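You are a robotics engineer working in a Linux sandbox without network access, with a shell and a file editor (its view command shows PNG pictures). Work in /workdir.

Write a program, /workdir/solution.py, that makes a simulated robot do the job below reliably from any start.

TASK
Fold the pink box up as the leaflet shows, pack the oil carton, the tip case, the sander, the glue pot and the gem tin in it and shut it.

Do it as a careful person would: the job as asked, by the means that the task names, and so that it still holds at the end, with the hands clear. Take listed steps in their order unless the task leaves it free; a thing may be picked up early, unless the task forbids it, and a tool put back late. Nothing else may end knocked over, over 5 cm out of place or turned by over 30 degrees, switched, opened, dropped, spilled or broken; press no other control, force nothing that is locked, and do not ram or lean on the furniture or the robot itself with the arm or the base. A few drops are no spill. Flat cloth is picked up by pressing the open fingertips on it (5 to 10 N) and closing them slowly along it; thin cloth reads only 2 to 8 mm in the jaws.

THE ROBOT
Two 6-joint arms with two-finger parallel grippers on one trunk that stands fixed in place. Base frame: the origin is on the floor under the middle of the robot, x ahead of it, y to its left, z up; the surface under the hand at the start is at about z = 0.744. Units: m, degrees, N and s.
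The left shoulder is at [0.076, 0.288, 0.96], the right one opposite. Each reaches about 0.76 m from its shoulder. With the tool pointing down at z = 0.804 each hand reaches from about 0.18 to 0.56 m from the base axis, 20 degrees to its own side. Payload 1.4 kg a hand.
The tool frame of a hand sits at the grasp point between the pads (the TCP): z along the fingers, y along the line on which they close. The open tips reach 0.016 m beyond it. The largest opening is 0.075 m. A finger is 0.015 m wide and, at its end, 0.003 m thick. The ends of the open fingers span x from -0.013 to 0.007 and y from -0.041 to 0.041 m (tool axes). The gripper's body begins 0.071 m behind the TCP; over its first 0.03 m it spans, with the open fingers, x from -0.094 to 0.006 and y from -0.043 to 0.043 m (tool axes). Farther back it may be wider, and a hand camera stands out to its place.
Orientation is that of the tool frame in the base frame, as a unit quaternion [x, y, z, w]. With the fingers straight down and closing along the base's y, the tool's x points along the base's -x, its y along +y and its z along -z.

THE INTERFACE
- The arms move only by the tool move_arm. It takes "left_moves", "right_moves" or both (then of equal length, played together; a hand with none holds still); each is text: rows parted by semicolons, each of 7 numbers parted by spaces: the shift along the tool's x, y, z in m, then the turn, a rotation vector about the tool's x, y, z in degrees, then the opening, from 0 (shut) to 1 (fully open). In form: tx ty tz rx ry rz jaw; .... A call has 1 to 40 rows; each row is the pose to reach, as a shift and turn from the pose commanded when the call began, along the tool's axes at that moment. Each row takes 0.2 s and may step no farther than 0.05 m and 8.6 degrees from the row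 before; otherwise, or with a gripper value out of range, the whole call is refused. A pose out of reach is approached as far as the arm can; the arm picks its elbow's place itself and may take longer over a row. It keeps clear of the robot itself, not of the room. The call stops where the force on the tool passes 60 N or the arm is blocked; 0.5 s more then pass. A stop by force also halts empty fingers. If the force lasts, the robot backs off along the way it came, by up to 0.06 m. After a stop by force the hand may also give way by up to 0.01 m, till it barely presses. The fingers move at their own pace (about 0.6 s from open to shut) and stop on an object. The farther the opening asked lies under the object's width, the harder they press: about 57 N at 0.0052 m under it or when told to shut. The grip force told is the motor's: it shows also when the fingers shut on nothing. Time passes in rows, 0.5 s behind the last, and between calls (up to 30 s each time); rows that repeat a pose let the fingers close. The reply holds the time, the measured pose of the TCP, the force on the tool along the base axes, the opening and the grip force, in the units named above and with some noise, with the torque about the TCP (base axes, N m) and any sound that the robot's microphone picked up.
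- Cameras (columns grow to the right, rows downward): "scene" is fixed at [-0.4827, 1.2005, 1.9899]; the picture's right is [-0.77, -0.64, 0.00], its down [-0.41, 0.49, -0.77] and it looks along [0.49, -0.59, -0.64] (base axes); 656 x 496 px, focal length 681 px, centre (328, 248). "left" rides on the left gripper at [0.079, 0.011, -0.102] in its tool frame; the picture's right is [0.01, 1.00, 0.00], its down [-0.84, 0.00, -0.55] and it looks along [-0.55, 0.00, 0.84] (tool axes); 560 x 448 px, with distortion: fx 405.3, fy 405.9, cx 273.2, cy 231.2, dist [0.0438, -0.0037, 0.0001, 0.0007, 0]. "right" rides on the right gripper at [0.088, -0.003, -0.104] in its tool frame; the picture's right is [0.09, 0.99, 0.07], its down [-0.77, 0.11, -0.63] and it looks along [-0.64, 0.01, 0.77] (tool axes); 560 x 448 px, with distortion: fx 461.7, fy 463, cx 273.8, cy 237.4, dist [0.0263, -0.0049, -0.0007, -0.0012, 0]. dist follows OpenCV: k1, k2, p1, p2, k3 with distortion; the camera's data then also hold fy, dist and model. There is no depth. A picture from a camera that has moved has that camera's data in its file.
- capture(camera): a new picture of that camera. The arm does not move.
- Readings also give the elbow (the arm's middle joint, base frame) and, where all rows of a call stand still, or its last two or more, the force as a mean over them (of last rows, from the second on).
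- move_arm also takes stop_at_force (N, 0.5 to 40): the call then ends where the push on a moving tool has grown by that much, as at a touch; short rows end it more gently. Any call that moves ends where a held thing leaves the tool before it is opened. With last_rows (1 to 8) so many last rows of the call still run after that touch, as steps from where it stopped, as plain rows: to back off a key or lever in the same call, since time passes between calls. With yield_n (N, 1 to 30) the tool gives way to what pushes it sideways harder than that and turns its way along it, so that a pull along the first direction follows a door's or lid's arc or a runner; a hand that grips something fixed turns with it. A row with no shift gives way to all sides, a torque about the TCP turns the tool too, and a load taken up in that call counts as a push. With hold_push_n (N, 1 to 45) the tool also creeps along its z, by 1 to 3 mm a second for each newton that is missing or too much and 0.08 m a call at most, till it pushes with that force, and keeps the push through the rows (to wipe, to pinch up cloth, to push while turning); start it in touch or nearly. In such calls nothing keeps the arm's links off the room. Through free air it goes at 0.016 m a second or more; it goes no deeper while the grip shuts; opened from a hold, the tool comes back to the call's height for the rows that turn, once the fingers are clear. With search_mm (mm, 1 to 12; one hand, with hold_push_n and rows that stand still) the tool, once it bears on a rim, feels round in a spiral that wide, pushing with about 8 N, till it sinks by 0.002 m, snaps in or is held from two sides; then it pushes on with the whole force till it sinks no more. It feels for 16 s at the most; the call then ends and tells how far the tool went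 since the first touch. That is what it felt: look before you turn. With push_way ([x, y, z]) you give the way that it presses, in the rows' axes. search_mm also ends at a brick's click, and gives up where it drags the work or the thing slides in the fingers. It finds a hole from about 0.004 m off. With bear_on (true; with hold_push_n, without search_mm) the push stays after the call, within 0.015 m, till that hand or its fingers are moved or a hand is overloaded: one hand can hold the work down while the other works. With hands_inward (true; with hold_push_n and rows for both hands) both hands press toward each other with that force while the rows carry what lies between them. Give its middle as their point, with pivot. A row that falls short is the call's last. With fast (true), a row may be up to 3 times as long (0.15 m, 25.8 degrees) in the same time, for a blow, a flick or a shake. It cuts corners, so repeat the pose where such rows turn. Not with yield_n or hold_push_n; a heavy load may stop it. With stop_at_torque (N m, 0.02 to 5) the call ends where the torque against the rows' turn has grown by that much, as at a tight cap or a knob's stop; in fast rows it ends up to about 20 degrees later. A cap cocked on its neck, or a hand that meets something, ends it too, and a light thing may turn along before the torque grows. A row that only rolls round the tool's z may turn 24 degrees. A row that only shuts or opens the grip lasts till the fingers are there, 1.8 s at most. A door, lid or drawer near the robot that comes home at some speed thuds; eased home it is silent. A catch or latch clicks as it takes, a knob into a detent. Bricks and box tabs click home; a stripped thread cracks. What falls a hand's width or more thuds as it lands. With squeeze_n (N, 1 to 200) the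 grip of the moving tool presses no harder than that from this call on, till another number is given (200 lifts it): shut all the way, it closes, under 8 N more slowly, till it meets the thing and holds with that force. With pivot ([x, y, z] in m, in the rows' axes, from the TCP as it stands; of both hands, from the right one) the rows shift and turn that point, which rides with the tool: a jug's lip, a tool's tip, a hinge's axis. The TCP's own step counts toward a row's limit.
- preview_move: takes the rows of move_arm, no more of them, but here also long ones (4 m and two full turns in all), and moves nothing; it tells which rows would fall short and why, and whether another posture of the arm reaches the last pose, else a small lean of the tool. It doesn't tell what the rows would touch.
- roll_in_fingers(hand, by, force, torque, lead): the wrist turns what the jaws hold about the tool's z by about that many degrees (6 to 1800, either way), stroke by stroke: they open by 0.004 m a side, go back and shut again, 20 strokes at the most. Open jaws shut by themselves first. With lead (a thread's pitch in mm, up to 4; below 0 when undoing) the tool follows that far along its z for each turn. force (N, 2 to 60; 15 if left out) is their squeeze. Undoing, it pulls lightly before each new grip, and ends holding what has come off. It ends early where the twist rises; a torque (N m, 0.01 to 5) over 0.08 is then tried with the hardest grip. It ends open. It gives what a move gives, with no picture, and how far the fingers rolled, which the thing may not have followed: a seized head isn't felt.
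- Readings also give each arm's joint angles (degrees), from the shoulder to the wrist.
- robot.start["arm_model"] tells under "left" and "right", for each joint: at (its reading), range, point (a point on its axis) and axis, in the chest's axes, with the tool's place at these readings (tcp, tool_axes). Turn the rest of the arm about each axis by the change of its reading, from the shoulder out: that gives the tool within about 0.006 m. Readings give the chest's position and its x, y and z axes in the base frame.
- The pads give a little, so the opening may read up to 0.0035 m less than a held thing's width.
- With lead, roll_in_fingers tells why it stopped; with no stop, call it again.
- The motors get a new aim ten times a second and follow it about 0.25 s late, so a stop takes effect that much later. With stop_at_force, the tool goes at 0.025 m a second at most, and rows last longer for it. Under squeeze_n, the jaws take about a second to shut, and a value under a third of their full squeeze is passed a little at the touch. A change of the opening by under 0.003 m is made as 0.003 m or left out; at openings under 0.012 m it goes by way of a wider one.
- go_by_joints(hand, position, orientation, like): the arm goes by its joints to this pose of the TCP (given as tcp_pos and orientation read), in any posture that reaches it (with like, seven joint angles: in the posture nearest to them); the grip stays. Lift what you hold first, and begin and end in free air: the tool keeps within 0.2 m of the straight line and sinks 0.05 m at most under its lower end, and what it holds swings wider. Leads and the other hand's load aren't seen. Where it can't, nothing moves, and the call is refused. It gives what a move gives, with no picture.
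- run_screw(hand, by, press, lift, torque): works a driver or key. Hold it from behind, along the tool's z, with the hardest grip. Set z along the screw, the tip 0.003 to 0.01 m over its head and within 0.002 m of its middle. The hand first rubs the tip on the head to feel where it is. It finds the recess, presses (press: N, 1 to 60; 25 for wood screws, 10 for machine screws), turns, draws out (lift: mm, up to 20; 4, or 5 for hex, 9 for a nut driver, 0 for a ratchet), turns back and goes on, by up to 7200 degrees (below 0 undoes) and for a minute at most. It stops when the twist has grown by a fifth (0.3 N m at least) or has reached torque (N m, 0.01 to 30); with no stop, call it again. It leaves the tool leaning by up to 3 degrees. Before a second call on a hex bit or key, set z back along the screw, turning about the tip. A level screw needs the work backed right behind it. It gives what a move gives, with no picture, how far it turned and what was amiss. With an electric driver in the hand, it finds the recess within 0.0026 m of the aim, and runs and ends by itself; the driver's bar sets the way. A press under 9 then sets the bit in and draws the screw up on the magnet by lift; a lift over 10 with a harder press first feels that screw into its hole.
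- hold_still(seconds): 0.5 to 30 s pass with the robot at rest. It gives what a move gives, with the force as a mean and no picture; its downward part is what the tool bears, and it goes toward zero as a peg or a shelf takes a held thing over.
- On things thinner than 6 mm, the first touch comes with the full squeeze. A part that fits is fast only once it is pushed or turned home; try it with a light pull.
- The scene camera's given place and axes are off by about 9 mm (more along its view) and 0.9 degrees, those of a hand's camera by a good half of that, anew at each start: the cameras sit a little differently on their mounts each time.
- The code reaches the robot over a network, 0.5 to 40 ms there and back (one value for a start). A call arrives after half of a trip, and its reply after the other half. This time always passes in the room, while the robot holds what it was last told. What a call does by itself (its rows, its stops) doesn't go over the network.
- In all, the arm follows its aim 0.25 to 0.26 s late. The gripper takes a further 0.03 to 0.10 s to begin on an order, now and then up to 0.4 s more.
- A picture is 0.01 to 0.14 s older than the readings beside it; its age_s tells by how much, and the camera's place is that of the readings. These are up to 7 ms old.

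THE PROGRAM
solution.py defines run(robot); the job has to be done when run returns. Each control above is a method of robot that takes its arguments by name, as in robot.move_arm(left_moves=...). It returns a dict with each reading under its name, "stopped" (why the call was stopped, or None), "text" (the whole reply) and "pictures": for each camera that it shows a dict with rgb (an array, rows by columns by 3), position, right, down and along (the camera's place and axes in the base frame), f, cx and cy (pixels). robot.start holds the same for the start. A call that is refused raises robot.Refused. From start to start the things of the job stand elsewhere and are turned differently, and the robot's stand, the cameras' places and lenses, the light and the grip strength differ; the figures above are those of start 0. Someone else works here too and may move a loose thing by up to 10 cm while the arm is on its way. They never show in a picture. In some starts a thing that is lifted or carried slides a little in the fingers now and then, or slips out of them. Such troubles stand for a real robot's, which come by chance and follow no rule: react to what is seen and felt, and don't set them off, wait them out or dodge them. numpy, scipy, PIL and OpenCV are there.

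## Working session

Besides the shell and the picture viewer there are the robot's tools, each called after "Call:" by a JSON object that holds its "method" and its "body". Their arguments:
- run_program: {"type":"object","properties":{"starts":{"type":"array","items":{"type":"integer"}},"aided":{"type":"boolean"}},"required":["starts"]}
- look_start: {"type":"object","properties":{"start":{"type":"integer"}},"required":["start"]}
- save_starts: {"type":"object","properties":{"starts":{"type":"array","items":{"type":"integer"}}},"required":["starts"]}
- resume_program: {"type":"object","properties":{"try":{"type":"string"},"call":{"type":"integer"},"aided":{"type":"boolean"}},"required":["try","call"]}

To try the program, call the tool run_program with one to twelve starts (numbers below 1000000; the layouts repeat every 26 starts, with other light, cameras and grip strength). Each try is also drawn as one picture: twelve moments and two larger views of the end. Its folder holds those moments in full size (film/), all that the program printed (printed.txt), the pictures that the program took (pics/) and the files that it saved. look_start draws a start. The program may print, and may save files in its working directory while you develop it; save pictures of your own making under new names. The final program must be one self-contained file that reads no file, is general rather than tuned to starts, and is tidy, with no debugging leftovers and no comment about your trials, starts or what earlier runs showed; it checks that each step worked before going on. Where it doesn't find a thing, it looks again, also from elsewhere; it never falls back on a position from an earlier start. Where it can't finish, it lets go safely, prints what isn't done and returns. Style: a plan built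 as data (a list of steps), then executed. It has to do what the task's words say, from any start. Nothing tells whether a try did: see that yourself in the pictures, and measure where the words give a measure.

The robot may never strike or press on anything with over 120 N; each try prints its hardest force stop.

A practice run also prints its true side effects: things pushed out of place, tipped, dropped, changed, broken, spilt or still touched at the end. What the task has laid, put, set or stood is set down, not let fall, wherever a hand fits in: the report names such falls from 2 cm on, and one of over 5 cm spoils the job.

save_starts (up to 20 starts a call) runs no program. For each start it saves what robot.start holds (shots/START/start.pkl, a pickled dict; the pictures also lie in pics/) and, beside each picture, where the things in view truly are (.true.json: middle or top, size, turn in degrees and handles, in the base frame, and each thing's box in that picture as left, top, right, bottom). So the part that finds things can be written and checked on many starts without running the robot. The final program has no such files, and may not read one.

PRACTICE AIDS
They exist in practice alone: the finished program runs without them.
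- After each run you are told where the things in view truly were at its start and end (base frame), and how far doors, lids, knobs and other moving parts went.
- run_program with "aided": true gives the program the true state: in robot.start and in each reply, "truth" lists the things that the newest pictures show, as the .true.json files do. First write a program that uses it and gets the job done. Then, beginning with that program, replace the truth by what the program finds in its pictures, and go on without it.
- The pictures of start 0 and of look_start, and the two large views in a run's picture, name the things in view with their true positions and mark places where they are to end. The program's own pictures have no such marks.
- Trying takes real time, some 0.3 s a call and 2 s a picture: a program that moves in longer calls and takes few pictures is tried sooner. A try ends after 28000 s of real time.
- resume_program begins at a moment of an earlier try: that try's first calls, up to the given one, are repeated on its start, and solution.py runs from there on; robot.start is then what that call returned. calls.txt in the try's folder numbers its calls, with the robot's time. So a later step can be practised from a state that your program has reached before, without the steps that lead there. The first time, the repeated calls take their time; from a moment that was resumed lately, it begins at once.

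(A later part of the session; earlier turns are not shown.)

```bash
cd /workdir && cat src/d_box.py src/e_plan.py
```

```text
def mirrored(outline):
    return [(u, -v) for u, v in outline[::-1]]


def make_panels():
    """The blank's panels: parent, a point of the crease, the way out from it, and the outline.

    Flat coordinates: u toward the lid, v to the left, from the middle of the floor."""
    across = {
        "floor": (None, 0, 1, [(76.7, 96.5), (-76.5, 96.5)]),
        "front wall": ("floor", -76.5, -1, [(-76.5, 96.5), (-124.5, 96.5)]),
        "wall top": ("front wall", -124.5, -1, [(-124.5, 94.5), (-131.2, 94.5)]),
        "inner wall": ("wall top", -131.2, -1, [(-131.2, 94), (-179, 92), (-179, 70), (-182, 68),
                                                (-182, 39), (-179, 37)]),
        "back wall": ("floor", 76.7, 1, [(125, 96.5), (76.7, 96.5)]),
        "lid": ("back wall", 125, 1, [(268, 93), (125, 93)]),
        "flap": ("lid", 268, 1, [(306, 75.5), (268, 86)]),
    }
    panels = {name: (parent, u * X, way * X, half + mirrored(half))
              for name, (parent, u, way, half) in across.items()}
    paired = {
        "side": ("floor", 96.5 * Y, Y, [(73.3, 96.5), (73.3, 145), (-73.3, 145), (-73.3, 96.5)]),
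        "front ear": ("side", -73.3 * X, -X, [(-73.3, 99.5), (-73.3, 143), (-116, 143), (-134, 133), (-134, 99.5)]),
        "back ear": ("side", 73.3 * X, X, [(128, 99.5), (128, 132.5), (110, 143), (73.3, 143), (73.3, 99.5)]),
        "wing": ("lid", 93 * Y, Y, [(260, 93), (244, 131.5), (174, 131.5), (150, 119.5), (135, 107), (130, 93)]),
    }
    for hand, sign in SIGN.items():
        flip = np.array([1, sign, 1])
        for name, (parent, crease, way, outline) in paired.items():
            panels[f"{hand} {name}"] = (f"{hand} {parent}" if parent in paired else parent, crease * flip,
                                        way * flip, outline if sign > 0 else mirrored(outline))
    return {name: Panel(parent, crease / 1000, way, np.pad(outline, ((0, 0), (0, 1))) / 1000)
            for name, (parent, crease, way, outline) in panels.items()}


@dataclass
class Panel:
    parent: str
    crease: np.ndarray
    way: np.ndarray
    outline: np.ndarray

    @cached_property
    def hinge(self):
        return np.cross(self.way, Z)

    @cached_property
    def border(self):
        """Points along the outline, and the way out of the panel at each."""
        points, ways = [], []
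        for a, b in zip(self.outline, np.roll(self.outline, -1, 0)):
            count = int(np.linalg.norm(b - a) / 0.005)
            points += [a + (b - a) * (k + 0.5) / count for k in range(count)]
            ways += [unit(np.cross(b - a, Z))] * count
        return np.array(points), np.array(ways)


def cut_edges(name):
    """Both ends of each of a panel's edges that is no crease, and the way out of the panel there."""
    ends = np.stack([PANELS[name].outline, np.roll(PANELS[name].outline, -1, 0)], 1)
    for other, panel in PANELS.items():
        if name in (other, panel.parent):
            ends = ends[np.abs((ends - panel.crease) @ panel.way).max(1) > 0.001]
    return ends, np.cross(ends[:, 1] - ends[:, 0], Z)


PANELS = make_panels()
CUTS = {name: cut_edges(name) for name in PANELS}
CARD = 0.003


@dataclass
class Block:
    """A cuboid, given by a frame and two opposite corners in it."""

    turn: np.ndarray
    shift: np.ndarray
    low: np.ndarray
    high: np.ndarray

    def distance(self, points):
        local = (points - self.shift) @ self.turn
        return np.linalg.norm(local - np.clip(local, self.low, self.high), axis=-1)


@dataclass
class Box:
    """Where the box lies (middle of its floor, heading of the lid) and how far each crease is folded."""

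    origin: np.ndarray
    turn: float
    angles: dict = field(default_factory=lambda: dict.fromkeys(PANELS, 0.0))

    def folded(self, angles):
        return replace(self, angles={**self.angles, **angles})

    @cached_property
    def frames(self):
        """Turn and shift that take each panel's flat coordinates to the base frame."""
        frames = {"floor": (rot(Z, self.turn), self.origin)}
        for name, panel in list(PANELS.items())[1:]:
            turn, shift = frames[panel.parent]
            after = turn @ cv2.Rodrigues(panel.hinge * np.radians(self.angles[name]))[0]
            frames[name] = after, shift + (turn - after) @ panel.crease
        return frames

    def frame(self, name):
        return self.frames[name]

    def nudged(self, by, names):
        """The box shifted along x and y, turned, and folded further at the named creases."""
        return Box(self.origin + [by[0], by[1], 0], self.turn + by[2],
                   {**self.angles, **{name: self.angles[name] + more for name, more in zip(names, by[3:])}})

    def place(self, name, flat):
        turn, shift = self.frame(name)
        return np.asarray(flat) @ turn.T + shift

    def slab(self, name):
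        outline = PANELS[name].outline
        return Block(*self.frame(name), outline.min(0) - CARD / 2 * Z, outline.max(0) + CARD / 2 * Z)


@dataclass
class Stroke:
    """Candidates for one hand's way: its aims, what each candidate costs, and the panels it may touch."""

    hand: str
    aims: list
    cost: np.ndarray
    touches: tuple = ()


def shortfall(room, wanted):
    """Penalty that is 0 with the wanted room, 1 with none, and grows fast beyond."""
    lack = np.maximum(1 - room / wanted, 0)
    return lack ** 2 + 4 * np.maximum(lack - 0.8, 0)


class Planner:
    """Chooses poses and routes that keep the arms clear of each other, the box and the room."""

    BODY = [Block(np.eye(3), np.zeros(3), np.array(low), np.array(high)) for low, high in (
        ((-0.13, -0.4, 0.86), (0.14, 0.4, 0.93)), ((-0.08, -0.08, 0), (0.08, 0.08, 1.8)),
        ((0, 0.25, 0.92), (0.17, 0.35, 1.05)), ((0, -0.35, 0.92), (0.17, -0.25, 1.05)))]
    WANTED = np.where(np.arange(len(Arm.RADII)) < Arm.FINGERS, 0.008, 0.02)

    def __init__(self, rig):
        self.rig, self.obstacles, self.table = rig, {}, 0.739
        self.random = np.random.default_rng(0)

    def clearance(self, balls, box, touches=()):
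        """Free room around each ball."""
        room = balls[..., 2] - self.table
        for name in touches:
            room = np.minimum(room, (box.slab(name) if name in PANELS else self.obstacles[name]).distance(balls))
        if touches:
            room[..., Arm.RADII < 0.009] = 1
        for block in (*self.BODY, *(b for n, b in self.obstacles.items() if n not in touches),
                      *(box.slab(name) for name in PANELS if name not in touches)):
            room = np.minimum(room, block.distance(balls))
        return room - Arm.RADII

    @staticmethod
    def gap(first, second):
        """Least room between two arms' balls."""
        big = (Arm.RADII > 0.007) | (Arm.RADII < 0.0035)
        a, b, radii = first[..., big, :], second[..., big, :], Arm.RADII[big]
        squares = (a * a).sum(-1)[..., None] + (b * b).sum(-1)[..., None, :] - 2 * a @ np.swapaxes(b, -1, -2)
        return (np.sqrt(np.abs(squares)) - radii[:, None] - radii).min((-1, -2))

    def rate(self, stroke, boxes, keep):
        """The best candidates of a stroke: index, cost, and the balls as they stand and as commanded."""
        arm = self.rig.arm[stroke.hand]
        q, room = map(np.array, zip(*(arm.inverse(*aim.pose) for aim in stroke.aims)))
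        cost = stroke.cost + shortfall(room.min(0), 10)
        best = np.argsort(cost + 0.3 * self.random.random(len(cost)))[:1200]
        cost, worst, balls = cost[best], 0, []
        for joints, aim, box in zip(q[:, best], (aim.pick(best) for aim in stroke.aims), boxes):
            led = joints + arm.strain(joints, aim.at, aim.force)
            balls.append([arm.balls(joints, aim.jaw), arm.balls(led, aim.jaw)])
            ends = np.minimum(led - arm.limits[:, 0], arm.limits[:, 1] - led).min(-1)
            body = np.min([block.distance(balls[-1][1]) - Arm.RADII for block in self.BODY], (0, 2))
            near = shortfall(self.clearance(balls[-1][0], box, stroke.touches), self.WANTED).max(-1)
            worst = np.maximum(worst, near + shortfall(ends, 4) + shortfall(body, 0.03))
        order = np.argsort(cost + worst)[:keep]
        return best[order], (cost + worst)[order], np.moveaxis(np.array(balls, np.float32), 2, 0)[order]

    def ranking(self, boxes, strokes):
        """Costs and ways of the best candidates of one stroke, or of the best pairs for two hands."""
        index, cost, balls = self.rate(strokes[0], boxes, 12)
        ranks = [(c, [i]) for c, i in zip(cost, index)]
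        if len(strokes) > 1:
            others, extra, beside = self.rate(strokes[1], boxes, 150)
            total = np.array([c + extra + shortfall(self.gap(b, beside).min(1), np.array([0.035, 0.025])).max(-1)
                              for c, b in zip(cost, balls)])
            ranks = []
            for _ in range(min(total.shape)):
                i, k = np.unravel_index(total.argmin(), total.shape)
                ranks.append((total[i, k], [index[i], others[k]]))
                total[i] = total[:, k] = np.inf
        return [(c, {s.hand: [aim.pick(i) for aim in s.aims] for s, i in zip(strokes, picks)}) for c, picks in ranks]

    def route(self, aims, box):
        """Rows of joint angles that take the hands to these aims through free air."""
        rig = self.rig
        ends = np.array([[rig.arm[h].inverse(*a.get(h, rig.aim[h]).pose)[0] for h in HANDS] for a in ({}, aims)])
        moving = np.array([[h in aims] for h in HANDS])

        def curve(bulges, count):
            s = np.linspace(0, 1, count)[:, None, None]
            bulge = (1 - s) * bulges[:, :1] + s * bulges[:, 1:]
            return ends[0] + s * (ends[1] - ends[0]) + 4 * s * (1 - s) * bulge

        def price(bulges):
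            q = curve(bulges, 26)
            balls = [rig.arm[h].balls(q[:, :, k], max(rig.aim[h].jaw, aims.get(h, rig.aim[h]).jaw))
                     for k, h in enumerate(HANDS)]
            bad = shortfall(self.gap(*balls), 0.04)
            for k, h in enumerate(HANDS):
                if h in aims:
                    low, high = rig.arm[h].limits.T
                    bad += shortfall(np.minimum(q[:, :, k] - low, high - q[:, :, k]).min(-1), 5)
                    bad += shortfall(self.clearance(balls[k], box).min(-1), 0.025)
            return np.maximum(bad - bad[:, [0, -1]].max(1, keepdims=True), 0).sum(1)

        best, spread = np.zeros((1, 2, 2, 6)), 16
        for _ in range(6 if price(best)[0] > 0.02 else 0):
            tries = best + spread * moving * self.random.normal(size=(60, 2, 2, 6)) * np.linspace(0, 1, 60)[:, None, None, None]
            best, spread = tries[[np.argmin(price(tries) + (tries ** 2).sum((1, 2, 3)) / 2e4)]], spread * 0.8
        fine = curve(best, 200)[0]
        way = np.r_[0, np.cumsum((np.abs(np.diff(fine, axis=0)) / [6, 7, 7, 8, 8, 8]).max((1, 2)))]
        eased = (1 - np.cos(np.linspace(0, np.pi, int(way[-1] * 1.2) + 4))) / 2
        return fine[np.minimum(np.searchsorted(way, eased * way[-1]), 199)], price(best)[0]
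```

```bash
cd /workdir && cat dev/x1.py dev/x2.py
```

```text
import builtins, pickle, json, time
np.set_printoptions(precision=4, suppress=True, linewidth=200)
_f=open('log.txt','w')
def print(*a): builtins.print(*a,file=_f,flush=True)
def S(a,k=1,d=0): return ','.join(('%.'+str(d)+'f')%(x*k) for x in np.ravel(a))
SH={'pink box left side':'LS','pink box right side':'RS','pink box left front ear':'LFE','pink box right front ear':'RFE','pink box left back ear':'LBE','pink box right back ear':'RBE','pink box front wall':'FW','pink box wall top':'WT','pink box inner wall':'IW','pink box back wall':'BW','pink box lid':'LID','pink box left lid wing':'LW','pink box right lid wing':'RW','pink box lid flap':'FL'}
HIDE=[]
class Spy:
    def __init__(s,robot): s.r=robot; s.start=robot.start; s.Refused=robot.Refused; s.LOG=[]; s.last=robot.start; s.T={}; s.see(robot.start)
    def see(s,r):
        s.fresh={SH.get(t['name'],t['name']) for t in r.get('truth',[])}
        s.T.update({SH.get(t['name'],t['name']):t for t in r.get('truth',[])})
    def __getattr__(s,n):
        def f(**kw):
            r=getattr(s.r,n)(**kw)
            if 'truth' in r: s.see(r)
            if n=='capture': s.LOG.append(dict(h=kw['camera'],pic=r['pictures'][kw['camera']],truth=r.get('truth'),read={k:v for k,v in s.last.items() if k not in('pictures','truth')}))
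            elif n!='preview_move':
                s.last=r
                ex=[l for l in r['text'].split('\n') if l.split(':')[0] not in s.keys and 'joints allow' not in l and 'stops so far' not in l and 'mean force' not in l]
                if ex: print('  !!',*ex)
            elif 'fall short' in r['text']: print('  preview:',r['text'][:330].replace('\n',' | '))
            return r
        return f
    keys=['t','chest position','chest axes']+[h+'_'+k for h in HANDS for k in 'tcp_pos,orientation,contact_force,ft_torque,gripper_width,grip_force,joint angles,elbow'.split(',')]
    def angles(s): return ' '.join('%s=%.0f'%(v,s.T[v]['now']) for v in SH.values() if v in s.fresh and v not in HIDE and abs(s.T[v]['now'])>1.5)
class XR(Rig):
    def __init__(s,robot):
        if 'arm_model' not in robot.start: robot.start['arm_model']=ARM
        Rig.__init__(s,Spy(robot)); s.frame()
    def frame(s):
        t=s.robot.T['pink box']; s.o=np.array(t['centre'])-[0,0,0.0015]; s.B=rot(Z,t['yaw']+90)
    def A(s,uvw,az,tilt,roll=0,j=0,F=(0,0,0),side=0):
        return Aim(s.o+s.B@np.array(uvw)/1000,s.B@attitude(az,tilt,roll),j,s.B@np.array(F,float),TIP+Y*side*j*0.0375)
    def tip(s,h): return (s.where(h,s.aim[h].point)-s.o)@s.B*1000
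    def go(s,speed=0.2,rows=1,**kw):
        old=dict(s.aim); aims={h:kw.pop(h) for h in HANDS if h in kw}
        for h,a in aims.items():
            for e in (a if isinstance(a,list) else [a]):
                q,room=s.arm[h].inverse(e.at-e.axes@e.point,e.axes)
                if room<0: print('UNREACH',h,S(q),S(room))
        while not s.move(aims,speed,rows,**kw):
            if 'left the tool' not in str(s.reply['stopped']): raise Failed('move')
            aims={**old,**{h:a[-1] if isinstance(a,list) else a for h,a in aims.items()}}
    def ang(s,k): return s.robot.T[k]['now']
    def rep(s,tag,hands=HANDS):
        out=tag; t=s.robot.T['pink box']
        for h in hands: out+=' %s %s F%s'%(h[0],S(s.tip(h)),S(-np.array(s.reply[h+'_contact_force'])@s.B))
        print(out,'box',S((t['centre']-s.o)@s.B,1000),'y%d t%d |'%(t['yaw']+90,t['tilt']),s.robot.angles())
    def snap(s,*hs):
        for h in hs: s.robot.capture(camera=h)
    def wait(s,t): s.reply=s.robot.hold_still(seconds=t)
    def save(s): pickle.dump(s.robot.LOG,open('log.pkl','wb'))
ARM= {'left': {'at': [48.25, 25.23, 0.0, 75.15, 79.17, 90.22, 47.99], 'range': [[-148.0, 173.0], [-88.0, 118.0], [0.0, 0.0], [2.0, 175.0], [-88.0, 88.0], [2.0, 178.0], [-118.0, 118.0]], 'point': [[0.06, 0.3, -0.0409], [0.0733, 0.2851, 0.0], [0.0733, 0.2851, 0.0], [0.1482, 0.2011, 0.2388], [0.3159, 0.0132, 0.2537], [0.3426, -0.0167, 0.18], [0.3166, 0.0127, 0.1444]], 'axis': [[0.0, 0.0, -1.0], [0.7461, 0.6658, 0.0], [0.0, 0.0, 0.0], [0.7461, 0.6658, 0.0], [0.7461, 0.6658, 0.0], [0.6658, -0.7461, 0.0078], [-0.0081, 0.0033, 1.0]], 'slides': [False, False, False, False, False, False, False], 'tcp': [0.2736, 0.0125, 0.0131], 'tool_axes': [[-1.0, 0.0046, -0.0081], [0.0046, 1.0, -0.0032], [0.0081, -0.0033, -1.0]]}, 'right': {'at': [3.19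, -2.77, 0.0, 113.81, 68.79, 89.73, 3.3], 'range': [[-148.0, 173.0], [-88.0, 118.0], [0.0, 0.0], [2.0, 175.0], [-88.0, 88.0], [2.0, 178.0], [-118.0, 118.0]], 'point': [[0.06, -0.3, -0.0409], [0.08, -0.2989, 0.0], [0.08, -0.2989, 0.0], [0.0672, -0.2996, 0.2637], [0.3171, -0.2856, 0.2317], [0.3567, -0.2835, 0.1579], [0.3174, -0.2855, 0.1224]], 'axis': [[0.0, 0.0, 1.0], [-0.0557, 0.9985, 0.0], [0.0, 0.0, 0.0], [-0.0557, 0.9985, 0.0], [-0.0557, 0.9985, 0.0], [-0.9984, -0.0557, -0.003], [0.0027, 0.0048, -1.0]], 'slides': [False, False, False, False, False, False, False], 'tcp': [0.2737, -0.2848, -0.0087], 'tool_axes': [[-1.0, 0.0019, -0.0027], [0.0019, 1.0, 0.0048], [0.0027, 0.0048, -1.0]]}}
LONG={v:k.replace('pink box ','').replace('lid wing','wing').replace('lid flap','flap') for k,v in SH.items()}
LIM=6
def tbox(b):
    b.frame(); T=b.robot.T
    return Box(b.o+0.0015*Z,T['pink box']['yaw']+90).folded({LONG[k]:T[k]['now'] for k in LONG if k in T})
def up(b,h,dz=0.08):
    a=b.aim[h]; b.go(**{h:[replace(a,force=0*Z),a.shifted(dz*Z)]})
def hold(b,h,u,v,az,tilt,roll,N=20,w=2,over=80):
    b.go(**{h:[b.A([u,v,w+over],az,tilt,roll),b.A([u,v,w+15],az,tilt,roll)]})
    b.go(**{h:b.A([u,v,w],az,tilt,roll,F=[0,0,-3])},speed=0.04)
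    b.go(**{h:b.A(b.tip(h),az,tilt,roll,F=[0,0,-N])}); b.rep('hold',[h])
def lift(b,h):
    sg=SIGN[h]; o=OTHER[h]; hd=b.aim[o]
    def H(f): return replace(hd,force=hd.force+b.B@[0,sg*f,0])
    for FH,tl,rises in ((18,8,(10,13,13,13,13,13,13,13,13,13,16,18,18)),(16,22,(10,18,18,18,18))):
        b.frame()
        def Q(v,w,fv=0,fw=0,t=tl,j=0.6): return b.A([0,sg*v,w],-90*sg,t,90*sg,j,[0,-sg*fv,fw],sg)
        b.go(**{h:[Q(153,50),Q(153,15)]}); b.go(**{h:Q(153,0,0,-3)},speed=0.04); w0=b.tip(h)[2]
        b.go(**{h:[Q(146,w0,1,-0.7),Q(142,w0,2.5,-0.7),Q(142,w0,5,-2),Q(142,w0,FH,-4)],o:[H(0),H(0),H(2),H(FH*.6)]},rows=3); b.rep('pushed',[h])
        b.go(**{h:[Q(142,w0+r,FH) for r in rises]+[Q(135,w0+20,0)],o:[H(FH*.6)]*len(rises)+[H(0)]},speed=0.24); b.rep('lifted',[h])
        b.go(**{h:Q(165,30,0,0,25)},speed=0.1)
    b.go(**{h:[Q(160,8,0,0,30,0),Q(155,6,0,0,30,0)]},speed=0.08,rows=3); b.rep('off',[h])
def arc(b,k,flat,ths,axes,f,j=0,point=TIP,also={}):
    box=tbox(b).folded(also); out=[]
    for th in ths:
        s=box.folded({LONG[k]:th}); out.append(Aim(s.place(LONG[k],np.array(flat)/1000),axes,j,s.frame(LONG[k])[0][:,2]*f,point))
    return out
def grid(*ranges): return [g.ravel() for g in np.meshgrid(*ranges,indexing='ij')]
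def leaning(az,tilt,yaw): return attitude(az,tilt,yaw-az)
LEANS=np.array([(az,t) for t in (0,10,20,30,38,45,52,58,65,72) for az in np.linspace(-180,180,min(1+t//2,18),endpoint=False)])
def holder(h,box,spots,N,n,panel='floor',touch=('floor','back wall','lid','front wall','wall top','inner wall')):
    i,l,yaw=grid(range(len(spots)),range(len(LEANS)),range(-180,180,30)); az,tilt=LEANS[l].T
    at=box.place(panel,np.array(spots)/1000)[i]
    return Stroke(h,[Aim(at,leaning(az,tilt,yaw),0,-N*Z)]*n,(tilt/100)**2*0.3,touch)
def sweeper(h,boxes,k,flats,forces,extra,turns=(0,),touch=()):
    i,l,yaw,turn=grid(range(len(flats)),range(len(LEANS)),range(-180,180,20),turns); az,tilt=LEANS[l].T
    flat=(np.array(flats)/1000)[i]; x,z,r=Arm.FINGER.T; pts=np.vstack([np.c_[x,s*(r-0.001),z] for s in (1,-1)])-TIP; r=np.r_[r,r]
    ol=PANELS[k].outline; aims=[]; worst=0
    for n,(s,f,e) in enumerate(zip(boxes,forces,extra)):
        T=s.frame(k)[0]; ax=leaning(az,tilt,yaw+turn*n/(len(boxes)-1)); loc=pts@np.swapaxes(ax,1,2)@T+flat[:,None]
        ins=((loc>ol.min(0)-0.002)&(loc<ol.max(0)+0.002))[...,:2].all(-1); off=np.where(ins,loc[...,2]+r,0).max(1)+CARD/2
        aims.append(Aim(s.place(k,flat-np.outer(off+e,Z)),ax,0,T[:,2]*f)); worst=np.maximum(worst,off)
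    return Stroke(h,aims,(worst/0.04)**2+abs(turn)/600+0.03*i,(k,*touch))
def gripper(h,boxes,k,flats,psis,jaws,psi0,touch=()):
    i,psi,flip=grid(range(len(flats)),psis,(1,-1)); z=rot(Z,psi)@X; y=np.outer(flip,Z)
    local=np.stack([np.cross(y,z),y,z],-1); flat=(np.array(flats)/1000)[i]
    return Stroke(h,[Aim(s.place(k,flat),s.frame(k)[0]@local,j) for s,j in zip(boxes,jaws)],(wrap(psi-psi0)/80)**2+0.03*i,(k,*touch))
def travel(b,box,**aims):
    t=time.time(); r,p=b.P.route(aims,box)
    if p>0.5: print('route price %.1f'%p)
    if not b.travel(r,aims): raise Failed('travel')
def plan(b,boxes,*ss,check=True):
    t=time.time()
    for c,ways in b.P.ranking(boxes,ss):
        print('plan %.2f (%.1fs)'%(c,time.time()-t),*['%s at %s z %s x %s'%(h[0],S((o[1].at-b.o)@b.B,1000),S(o[1].axes[:,2],1,1),S(o[1].axes[:,0],1,1)) for h,o in ways.items()])
        if c>1 and not check: why(b,boxes,ways,{s.hand:s.touches for s in ss})
        if c>LIM: break
        if not check: return list(ways.values())
        first={h:w[0] for h,w in ways.items()}; r,p=b.P.route(first,boxes[0])
        if p<2 and b.allows(r,ways):
            if not b.travel(r,first): raise Failed('travel')
            return list(ways.values())
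        print('  rejected, route %.1f'%p)
    raise Failed('no plan')
def back(a,d): return a.shifted(-d*a.axes[:,2])
def press(b,h,a):
    b.go(**{h:a.shifted(0.012*Z)}); b.go(**{h:replace(a,force=-3*Z)},speed=0.04); b.go(**{h:replace(a,at=b.where(h))})
def setup(robot):
    b=XR(robot); b.P=Planner(b); b.snap('scene','left')
    for h in HANDS: b.aim[h].jaw=min(1,b.gap(h)/0.075)
    b.P.obstacles['board']=Block(rot(Z,-131),np.array([0.444,-0.285,0.74]),np.array([-.06,-.157,0]),np.array([.06,.157,.028]))
    b.P.obstacles['leaflet']=Block(rot(Y,20),np.array([0.56,0.22,0.74]),np.array([0,0,0.]),np.array([.1,.45,.28]))
    return b
def back(a,d): return a.shifted(-d*a.axes[...,2])
def fold(b,k,h,ths,flats,f,spots,N,backs,wait=4,verbose=False,touch=(),hold_panel='floor',turns=(0,)):
    o=OTHER[h]; box=tbox(b); n=LONG[k]; m=len(ths)
    st=[t if isinstance(t,dict) else {k:t} for t in ths]; st=[st[0]]+st+[st[i] for i in backs]
    boxes=[box.folded({LONG[a]:v for a,v in t.items()}) for t in st]
    s=sweeper(h,boxes,n,flats,[0]+[f]*m+[0]*len(backs),[0.012]+[0]*(m+len(backs)),turns,touch); s.aims=[back(s.aims[0],0.05),*s.aims,back(s.aims[-1],0.05)]; boxes=[boxes[0],*boxes,boxes[-1]]
    g=holder(o,box,spots,N,len(boxes),hold_panel); g.aims[0]=g.aims[0].shifted(0.06*Z)
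    A,H=plan(b,boxes,s,g)
    press(b,o,H[1]); b.rep('held',[o]); b.snap(h)
    b.go(**{h:A[1]},speed=0.08)
    follow(b,h,A[3:m+2],f,verbose)
    b.wait(wait); b.snap('scene')
    b.go(**{h:A[m+2:]},speed=0.08); up(b,o,0.06); b.rep('rest',[])
def follow(b,h,A,f0,verbose=False):
    f=f0
    for a in A:
        n=a.force/np.linalg.norm(a.force)
        for t in range(3):
            b.go(**{h:replace(a,force=n*f)},speed=0.07); lag=(a.at-b.where(h,a.point))@n
            if verbose or (a is A[-1] and t==0): b.rep('  cmd %s f%.1f'%(S((a.at-b.o)@b.B,1000),f),[h])
            f=np.clip(f+lag*200,0,f0*2+1)
            if lag<0.005: break
def relocate(b,h,x,y,t,lift=0.004):
    box=tbox(b); n=h+' side'; sg=SIGN[h]; new=replace(box,origin=np.array([x,y,box.origin[2]]),turn=t); boxes=[box]*3+[new]*3
    s=gripper(h,boxes,n,[(0,sg*118,0)],-90*sg+np.arange(-40,41,10),[0.4,0.4,0,0,0.4,0.4],-90*sg,(h+' front ear',h+' back ear'))
    for i in (0,-1): s.aims[i]=back(s.aims[i],0.06)
    A,=plan(b,boxes,s); b.go(**{h:A[1]},speed=0.08); b.go(**{h:A[2]},rows=5); b.rep('grip %.4f'%b.gap(h),[h])
    b.go(**{h:[A[2].shifted(lift*Z),A[3].shifted(lift*Z),A[3]]},speed=0.06); b.go(**{h:A[4]},rows=3); b.go(**{h:A[5]}); b.snap('scene'); b.rep('moved',[])
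def pitch(b,h,degs):
    box=tbox(b); n=h+' side'; sg=SIGN[h]
    for d in degs:
        box=tbox(b); e=np.sign(d)
        s=gripper(h,[box]*2,n,[(0,sg*112,0)],-90*sg+np.arange(-40,41,10),[0.4,0],-90*sg,(h+' front ear',h+' back ear')); g=s.aims[1]; c=box.place('floor',[e*0.077,0,0])
        def T(t): R=rot(b.B[:,1],t); return Aim(c+(g.at-c)@R.T,R@g.axes,0,-2*Z)
        s.aims=[back(s.aims[0],0.05),*s.aims,T(d/2),T(d)]
        s.touches=tuple(PANELS)
        A,=plan(b,[box]*5,s); b.go(**{h:A[1]},speed=0.08); b.go(**{h:A[2]},rows=5); b.rep('grip %.4f'%b.gap(h),[h])
        for a in A[3:]: b.go(**{h:a},speed=0.05); b.rep('pitch',[h])
        b.wait(3); b.snap('scene',OTHER[h]); b.go(**{h:[A[3],A[2]]},speed=0.05); b.go(**{h:A[1]},rows=3); b.go(**{h:A[0]}); b.rep('rest',[])
def wallstroke(h,box,path):
    v,lean,yaw,flip=grid((-20,0,20),range(-45,46,15),(-15,0,15),(90,-90)); B=rot(Z,box.turn); aims=[]
    for du,w,tilt,j,fu,fw,*k in path:
        ax=B@rot(Z,yaw)@rot(Y,-tilt)@rot(X,lean)@rot(Z,flip)@DOWN
        at=box.place('floor',np.c_[0*v+du-76.5,v,0*v+w]/1000); far=ax[:,:,1]*np.sign(ax[:,:,1]@B[:,0])[:,None]
        aims.append(Aim(at-far*j/2000*(k[0] if k else 1),ax,j/75,B@[fu,0,fw]))
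    return Stroke(h,aims,(lean/90)**2+(yaw/40)**2+(v/80)**2,('front wall','wall top','inner wall','floor','left front ear','right front ear'))
def side(b,h,F=18):
    sg=SIGN[h]; k=h[0].upper()+'S'; lift(b,h); ax=b.aim[h].axes
    if b.ang(k)<12: raise Failed
    p=[0,sg*133,-4]
    b.go(**{h:arc(b,k,p,[15],ax,0)+arc(b,k,p,[45,70,90,110,130],ax,5)+arc(b,k,p,[148],ax,F)},speed=0.06); b.wait(8); b.rep('peak',[h])
    b.go(**{h:arc(b,k,[0,sg*135,-4],[135,110,90,70],ax,0)},speed=0.08); up(b,h); up(b,OTHER[h]); b.rep('rest',[])
def bender(h,boxes,k,flats,psis,jaws,lags,forces,psi0,touch=()):
    i,psi,flip,keep=grid(range(len(flats)),psis,(1,-1),(1,0.5)); z=rot(Z,psi)@X; y=np.outer(flip,Z)
    local=np.stack([np.cross(y,z),y,z],-1); flat=(np.array(flats)/1000)[i]; hinge=np.cross(PANELS[k].way,Z); aims=[]
    for s,j,lag,f in zip(boxes,jaws,lags,forces):
        T=s.frame(k)[0]; R=T@rot(hinge,-lag*keep); at=s.place(k,flat)
        if lag: at=at+R[:,:,2]*(j*OPENING/2-0.002)-np.outer(0.01*abs(np.sin(np.radians(lag*keep))),T[:,2])
        aims.append(Aim(at,R@local,j,T[:,2]*f))
    return Stroke(h,aims,(wrap(psi-psi0)/80)**2+0.03*i+0.1*keep,(k,*touch))
def ear(b,k,h=None,box=None,peak=122,check=True):
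    sg=1 if k[0]=='L' else -1; e=1 if k[1]=='B' else -1; n=LONG[k]; sd=LONG[k[0]+'S']; h=h or HANDS[sg<0]; o=OTHER[h]; box=box or tbox(b); a0=box.angles[n]; s0=box.angles[sd]
    rows=[(a0,s0,.45,0,0),(a0,s0,.45,0,0),(a0,s0,0,0,0),(25,84,0,0,0),(60,84,0,0,0),(65,85,.5,5,0),(85,88,.5,25,1.5),(105,90,.5,45,1.5),(peak,92,.5,peak-60,1.5),(85,84,.5,25,0),(50,84,.5,1,0),(50,84,.5,1,0)]
    th,ss,jaws,lags,fs=zip(*rows); boxes=[box.folded({n:t,sd:s}) for t,s in zip(th,ss)]
    s=bender(h,boxes,n,[(e*114,sg*124,0)],-90*sg+np.arange(-40,41,10),jaws,lags,fs,-90*sg)
    for i in (0,-1): s.aims[i]=back(s.aims[i],0.055)
    g=holder(o,box,[(u,v,1.5) for u in (-50,0,50) for v in (-60,0,60)],15,len(boxes)); g.aims[0]=g.aims[0].shifted(0.06*Z)
    A,H=plan(b,boxes,s,g,check=check)
    if not check: return
    press(b,o,H[1]); b.snap(h); b.go(**{h:A[1]},speed=0.08); b.go(**{h:A[2]},rows=4)
    b.go(**{h:A[3:5]},speed=0.06); b.rep('rolled %.4f'%b.gap(h),[h]); b.go(**{h:A[5]},rows=3)
    follow(b,h,A[6:9],1.5); b.wait(4); b.snap('scene'); b.go(**{h:A[9:]},speed=0.08); up(b,o,0.06); b.rep('rest',[])
def clamp(h,box,us,N,n):
    sg=SIGN[h]; k=h+' side'; s=gripper(h,[box]*3+[box.folded({k:90})]*(n-3),k,[(u,sg*120,0) for u in us],-90*sg+np.arange(-40,41,10),[.35,.35]+[0]*(n-2),-90*sg,(h+' front ear',h+' back ear'))
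    s.aims[0]=back(s.aims[0],0.06); s.aims[4:]=[replace(s.aims[4],force=-N*Z)]*(n-4); return s
def runpath(b,h,PATH,N=15,snap=(),box=None,quiet=0,lifts={}):
    off=box; box=box or tbox(b); o=OTHER[h]
    s=wallstroke(h,box,PATH); g=clamp(o,box,(10,0),N,len(PATH))
    if off: c,w=b.P.ranking([box]+[box.folded({'front wall':90,'wall top':90,'inner wall':90})]*(len(PATH)-1),[s,g])[0]; print('%.2f'%c,[S(a[1].axes[:,2],1,1)+' x '+S(a[1].axes[:,0],1,1) for a in w.values()]); return c>1 and why(b,[box]*40,w)
    A,H=plan(b,[box]+[box.folded({'front wall':90,'wall top':90,'inner wall':90})]*(len(PATH)-1),s,g); b.go(**{o:H[1:5]},speed=0.08,rows=4); b.snap('scene',h); extra=0
    new=tbox(b); R=rot(Z,new.turn-box.turn); A=[replace(a,at=new.origin+R@(a.at-box.origin),axes=R@a.axes) for a in A]
    for i,(a,p) in enumerate(zip(A[1:],PATH[1:])):
        if i+1 in lifts: b.go(**{o:H[3].shifted(lifts[i+1]*Z) if lifts[i+1] else H[4]},speed=0.06,rows=3)
        extra*=0.7*(p[5]<=-4); b.go(**{h:replace(a,force=a.force-extra*Z)},speed=0.06,rows=3+5*(len(p)>7),**({"squeeze_n":p[7]} if len(p)>7 else {})); i<quiet or b.rep(S([p[0]-76.5,p[1]])+' g%.1f'%(b.gap(h)*1000),[h])
        if p[5]<=-4 and len(p)<8:
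            for t in range(8):
                lag=b.where(h)[2]-a.at[2]
                if lag<0.004: break
                extra=min(extra+lag*400,18); b.go(**{h:replace(a,force=a.force-extra*Z)},rows=3)
            if t and i>=quiet: b.rep('   %d extra %.0f g%.1f'%(t,extra,b.gap(h)*1000),[h])
        if i+1 in snap: b.snap('scene',h)
    b.go(**{o:[H[3],replace(H[3],jaw=.35),H[0]]},speed=0.08,rows=3); b.snap('scene','left'); b.rep('end',[])
def E(fw,wt,iw,tilt,j,fn,fu=0,r=31,off=0):
    d=lambda t: np.array([-np.cos(np.radians(t)),np.sin(np.radians(t))]); t=fw+wt+iw
    p=48*d(fw)+6.7*d(fw+wt)+r*d(t)-(1.5+off)*d(t+90); f=fn*d(t+90)
    return (p[0]-3*(t<170),p[1],tilt,j,f[0]+fu,f[1])
def still(b,h,n):
    a=b.aim[h]; return Stroke(h,[replace(a,at=np.array([a.at]*12),axes=np.array([a.axes]*12))]*n,np.zeros(12),tuple(PANELS))
def raise_lid(b,h='right',box=None,check=True,H=0.05,peak=62):
    o=OTHER[h]; sg=SIGN[h]; box=box or tbox(b); hi=replace(box,origin=box.origin+H*Z); k=h+' wing'
    F=lambda t,l=0: box.folded({'back wall':t,'lid':l})
    boxes=[box,box,box,hi,hi,hi,F(18),F(18),F(35,10),F(60,10),F(88,12),F(91,35),F(91,peak),F(75,45),F(50,35),F(50,35)]
    g=gripper(o,boxes,'front wall',[(-103,-sg*v,3) for v in (52,30,0)],np.arange(-60,61,10),[.45,.45]+[0]*12+[.45,.45],0,('wall top','inner wall','left front ear','right front ear'))
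    g.aims[7:13]=[replace(a,force=-12*Z) for a in g.aims[7:13]]
    s=sweeper(h,[hi]*3+boxes[3:],k,[(u,sg*100,0) for u in (230,200)],[0]*6+[1,2,4,2,2,4,3,0,0,0],[.035]*5+[.03]+[0]*10,(0,))
    for i in (0,1,2,3,-1): s.aims[i]=back(s.aims[i],0.07)
    for i in (0,-1): g.aims[i]=back(g.aims[i],0.06)
    A,G=plan(b,boxes,s,g,check=check)
    if not check: return
    for i in range(1,len(A)):
        b.go(**{h:A[i],o:G[i]},speed=0.08,rows=4)
        if i in (3,5,7,8,9,10,11,12): b.snap('scene'); b.rep('%d'%i,[h])
        if i==3: b.snap(h)
        if i==12: b.wait(4)
    b.snap('scene'); b.rep('rest',[])
def grips(k):
    sg=1 if k[0]=='L' else -1
    if k=='FL': return [(281,v,0) for v in (0,30,-30,55,-55)],180,70
    if k[1]=='W': return [(u,sg*105,0) for u in (215,235,195)],-90*sg,40
    return [((1 if k[1]=='B' else -1)*114,sg*124,0)],-90*sg,40
def floorhold(o,box,n,N=15):
    g=holder(o,box,[(u,v,1.5) for u in (-40,0,40) for v in (-60,-30,0,30,60)],N,n,touch=('floor',)+tuple(k for k in ('back wall','front wall') if box.angles[k]<15)); g.aims[0]=g.aims[0].shifted(0.07*Z); return g
def roll(b,k,h,peak,lid1=None,box=None,check=True):
    o=OTHER[h]; box=box or tbox(b); n=LONG[k]; a0=box.angles[n]; rest=0.58*peak+2; bw=0; bw1=lid1 or 0
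    ths=[a0,a0,a0,*np.linspace(a0,peak,5)[1:],(peak+rest)/2,rest,rest,rest]; bws=[bw]*3+[*np.linspace(bw,bw1,5)[1:],bw1,bw,bw,bw]; jaws=[.45,.45]+[0]*7+[.4,.4]
    boxes=[box.folded({n:t,'back wall':box.angles['back wall']-w/2,'lid':box.angles['lid']-w/2}) for t,w in zip(ths,bws)]; flats,p0,dp=grips(k)
    s=gripper(h,boxes,n,flats,p0+np.arange(-dp,dp+1,10),jaws,p0,('lid',))
    for i in (0,-1): s.aims[i]=back(s.aims[i],0.055)
    A,H=plan(b,boxes,s,floorhold(o,box,len(boxes)),check=check)
    if not check: return
    press(b,o,H[1]); b.snap(h); b.go(**{h:A[1]},speed=0.08); b.go(**{h:A[2]},rows=4)
    b.go(**{h:A[3:7]},speed=0.06,rows=4); b.wait(4); b.rep('rolled %.4f'%b.gap(h),[h]); b.go(**{h:A[7:9]},speed=0.06); b.go(**{h:A[9]},rows=3); b.go(**{h:A[10]}); up(b,o,0.07); b.rep('rest',[])
def crimper(h,box,k,rows,r):
    n=LONG[k]; P=PANELS[n]; flats,p0,dp=grips(k); i,psi,flip=grid(range(len(flats)),p0+np.arange(-dp,dp+1,10),(1,-1)); z=rot(Z,psi)@X; y=np.outer(flip,Z)
    local=np.stack([np.cross(y,z),y,z],-1); flat=(np.array(flats)/1000)[i]; t=np.cross(P.way,Z); flat=flat-np.outer((flat-P.crease)@P.way,P.way)
    zz=np.arange(16,-44,-2.); edge=np.r_[np.c_[6+0*zz,0*zz,zz],np.c_[-8-0.82*(16-zz),0*zz,zz]]/1000-TIP; pts=edge@np.swapaxes(local,1,2); al=(pts+flat[:,None])@t; ol=P.outline@t
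    lead=np.where((al>ol.min())&(al<ol.max()),pts@P.way,1).min(1); T=box.frame(P.parent)[0]; aims=[]
    for th,gap,f,off in rows:
        c,s=np.cos(np.radians(th)),np.sin(np.radians(th)); e=off+0.0015
        yy=r*s-e*c-gap/2 if gap else 0.003
        aims.append(Aim(box.place(P.parent,flat+np.outer(r*c+e*s-lead,P.way)+yy*Z),T@local,gap/OPENING,-f*T@P.way))
    return Stroke(h,aims,(wrap(psi-p0)/80)**2+0.03*i,(n,P.parent))
def crimp(b,k,h,hold=0,box=None,check=True):
    o=OTHER[h]; box=box or tbox(b); n=LONG[k]; a0=box.angles[n]; r,f=(0.032,1.5) if 'ear' in n else (0.024,7); g=r+0.014
    rows=[(a0,g,0,.012),(a0,g,0,.012),(a0,g,0,0),((a0+95)/2,g,f*.7,0),(95,g,f,0),(125,g,f*1.2,0),(150,0,f*.5,0),(140,g,0,0),(110,g,0,0),(80,g,0,.005),(80,g,0,.005)]
    s=crimper(h,box,k,rows,r); boxes=[box.folded({n:x[0]}) for x in rows]
    for i in (0,-1): s.aims[i]=back(s.aims[i],0.05)
    A,H=plan(b,boxes,s,floorhold(o,box,len(boxes),15 if 'ear' in n else 22),check=check)
    if not check: return
    press(b,o,H[1]); b.snap(h); b.go(**{h:A[1]},speed=0.08)
    for a in A[3:6]: b.go(**{h:a},speed=0.05); b.rep('push',[h])
    b.snap(h); b.go(**{h:A[6]},rows=4+5*hold); b.rep('pinch %.4f'%b.gap(h),[h]); b.go(**{h:A[7]},rows=2); b.go(**{h:A[8:]},speed=0.08); up(b,o,0.07); b.rep('rest',[])
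def wallhold(o,box,n,N=8):
    g=gripper(o,[box]*n,'front wall',[(-103,SIGN[o]*v,3) for v in (52,30,0)],np.arange(-60,61,10),[.45,.45]+[0]*(n-2),0,('wall top','inner wall','left front ear','right front ear'))
    g.aims[3:]=[replace(a,force=-N*Z) for a in g.aims[3:]]; g.aims[0]=back(g.aims[0],0.06); return g
def work(b,k,h,rows,wall=True,box=None,check=True):
    o=OTHER[h]; box=box or tbox(b); n=LONG[k]; boxes=[box]*3+[box.folded({LONG[a]:v for a,v in r.items() if a in LONG}) for r in rows]; boxes+=[boxes[-1]]*2; flats,p0,dp=grips(k)
    s=gripper(h,boxes,n,flats,p0+np.arange(-dp,dp+1,10),[.6,.6]+[0]*(len(rows)+1)+[.4,.4],p0,('lid',))
    for i in (0,-1): s.aims[i]=back(s.aims[i],0.055)
    A,H=plan(b,boxes,s,wallhold(o,box,len(boxes)),check=check)
    if not check: return
    b.go(**{o:H[1:4]},speed=0.08,rows=4); b.snap(h); b.go(**{h:A[1]},speed=0.08); b.go(**{h:A[2]},rows=4); b.rep('grip %.4f'%b.gap(h),[h])
    for a,r in zip(A[3:],rows):
        b.go(**{h:a},speed=0.06,rows=4)
        if 'wait' in r: b.wait(r['wait']); b.snap('scene'); b.rep(str(r),[h])
    b.go(**{h:A[-2]},rows=3); b.go(**{h:A[-1]}); b.go(**{o:H[2::-1]},speed=0.08,rows=3); b.snap('scene'); b.rep('rest',[])
def over(b):
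    travel(b,tbox(b),left=b.A([-90,30,210],0,0),right=b.A([0,-250,150],70,20)); b.snap('left','scene'); b.rep('over',[])
def crimper3(h,boxes,k,rows,r,gammas):
    n=LONG[k]; P=PANELS[n]; flats,p0,dp=grips(k); i,psi,flip,gam=grid(range(len(flats)),p0+np.arange(-60,61,10),(1,-1),gammas); z=rot(Z,psi)@X; y=np.outer(flip,Z)
    local=np.stack([np.cross(y,z),y,z],-1); flat=(np.array(flats)/1000)[i]; t=np.cross(P.way,Z); flat=flat-np.outer((flat-P.crease)@P.way,P.way); aims=[]
    for box,(th,g,fore,aft,f) in zip(boxes,rows):
        T=box.frame(P.parent)[0]; c,s=np.cos(np.radians(th)),np.sin(np.radians(th)); R=rot(t,gam*g); e=0.0015; C=R@Z
        gap=(r*s-e*c+e)/C[:,2]; jaw=0 if fore is None else min(gap.mean()+fore+aft,OPENING)
        at=flat+(r*c+e*s)*P.way+(r*s-e*c)*Z-C*(gap/2+(aft-fore)/2)[:,None] if jaw else flat-0.022*P.way+0.002*Z
        aims.append(Aim(box.place(P.parent,at),T@R@local,jaw/OPENING,-f*T@P.way))
    return Stroke(h,aims,(wrap(psi-p0)/80)**2+0.03*i+(gam-min(gammas))/25,(n,P.parent))
def crimp3(b,k,h,hold=0,box=None,check=True,total=112,hd=floorhold):
    o=OTHER[h]; box=box or tbox(b); n=LONG[k]; a0=box.angles[n]; r=0.034
    rows=[(80,.6,.02,.02,0),(80,.7,.02,.02,0),(76,1,.02,0,0),(76,1,0,0,0),(92,.85,0,0,2),(108,.6,0,0,3),(125,.3,0,0,3),(168,.1,None,0,0),(125,0,.005,.005,0),(100,0,.01,.005,0),(90,0,.01,.02,0),(90,0,.01,.02,0)]
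    bw,l=box.angles['back wall'],box.angles['lid']; d=(total-bw-l)/2
    boxes=[box.folded({n:a0 if i<3 else x[0],'back wall':bw+d*s,'lid':l+d*s}) for i,(x,s) in enumerate(zip(rows,(0,0,1,1,1,1,.8,.5,.2,0,0,0)))]
    s=crimper3(h,boxes,k,rows,r,(-38,-32))
    for i in (0,-1): s.aims[i]=s.aims[i].shifted(0.04*boxes[i].frame('lid')[0]@PANELS[n].way)
    A,H=plan(b,boxes,s,hd(o,box,len(boxes),15),check=check)
    if not check: return
    if hd is floorhold: press(b,o,H[1])
    else: b.go(**{o:H[1:5]},speed=0.08,rows=4)
    b.snap(h)
    for a in A[1:7]: b.go(**{h:a},speed=0.05,rows=3); b.snap(h); b.rep('push g%.0f'%(1000*b.gap(h)),[h])
    b.go(**{h:A[7]},rows=4+5*hold); b.rep('pinch %.4f'%b.gap(h),[h]); ok=b.gap(h)>.0035; b.go(**{h:A[8]},rows=2); b.go(**{h:A[9:]},speed=0.08)
    if hd is floorhold: up(b,o,0.07)
    else: b.go(**{o:H[2::-1]},speed=0.08,rows=3)
    b.snap('scene'); b.rep('rest',[]); return ok
def sidehold(o,box,n,N): return clamp(o,box,(0,-25,25),N,n)
SEED={}
def tbox(b):
    b.frame(); T=b.robot.T; fr=b.robot.fresh; box=Box(b.o+0.0015*Z,T['pink box']['yaw']+90).folded({LONG[k]:v for k,v in SEED.items()}).folded({LONG[k]:T[k]['now'] for k in LONG if k in T})
    C={k:c for k,c in dict(LID=(.1965,0,0),FL=(.287,0,0),RW=(.196,-.1105,0),LW=(.196,.1105,0)).items() if k in fr}
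    if C and not {'BW','LID'}<=fr and box.angles['lid']>5:
        F=lambda x: box.folded({'back wall':x[0],'lid':x[1]})
        r=least_squares(lambda x: np.r_[np.ravel([F(x).place(LONG[k],c)-T[k]['centre'] for k,c in C.items()])*1000,[(x[i]-T[k]['now']) for i,k in enumerate(('BW','LID')) if k in fr]],[45,45]); box=F(r.x); print('  fit',S(r.x),'%.1f'%r.cost)
    return box

_grips=grips
def grips(k):
    if k in('LW','RW'): return [(238,(1 if k[0]=='L' else -1)*118,0)],180,40
    return _grips(k)
def shut(b,h='left',box=None,check=True,u=160):
    o=OTHER[h]; box=box or tbox(b); bw,l,fl=(box.angles[k] for k in('back wall','lid','flap'))
    rows=[(bw,l,fl,0)]*3+[((bw+90)/2,l,fl,4),(90,l,fl,8),(92,55,fl,10),(92,68,fl,12),(92,68,fl,12),(92,68,fl,12),(92,68,85,12),(92,68,104,12),(92,82,104,14),(92,82,90,14),(92,90,90,16),(92,90,90,16),(92,92,90,16),(92,90,90,0),(92,90,90,0)]
    boxes=[box.folded({'back wall':x[0],'lid':x[1],'flap':x[2]}) for x in rows]
    s=sweeper(h,boxes,'lid',[(u,SIGN[h]*v,0) for v in (20,45)],[x[3] for x in rows],[.02,.02]+[0]*14+[.02,.02],(0,-30,30),('back wall','left wing','right wing','left side','right side','left back ear','right back ear'))
    for i in (0,-1): s.aims[i]=back(s.aims[i],0.05)
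    l_,yaw=grid(range(len(LEANS)),range(-180,180,20)); az,tilt=LEANS[l_].T; ax=leaning(az,tilt,yaw); B=rot(Z,box.turn); W=lambda *p: box.place('floor',np.array(p)/1000)
    Fp=lambda i,f,e=0: (boxes[i].place('flap',[.284,0,-.004-e]),boxes[i].frame('flap')[0][:,2]*f)
    pts=[(W(-110,0,70),0*Z),(W(-92,0,25),0*Z)]+[(W(-82,0,25),B[:,0]*f) for f in (0,2,3,2,0)]+[Fp(7,0,.025),Fp(8,0),Fp(9,7),Fp(10,12),Fp(11,12),Fp(12,0,.02),(W(-90,0,85),0*Z),(W(-52,0,70),0*Z),(W(-52,0,48),-20*Z),(W(-52,0,70),0*Z),(W(-110,0,110),0*Z)]
    g=Stroke(o,[Aim(p+0*ax[:,0],ax,0,f) for p,f in pts],((ax[:,:,2]-B@[.75,0,-.66])**2).sum(1)+(1-abs(ax[:,:,0]@B[:,1]))*.5,('flap','lid','front wall','wall top','inner wall','left front ear','right front ear'))
    A,G=plan(b,boxes,s,g,check=check)
    if not check: return
    for i in range(1,len(A)):
        b.go(**{h:A[i],o:G[i]},speed=0.06,rows=4)
        if i>2: b.snap('scene',o); b.rep('%d'%i,[h])
    b.wait(5); b.snap('scene'); b.rep('rest',[])
```

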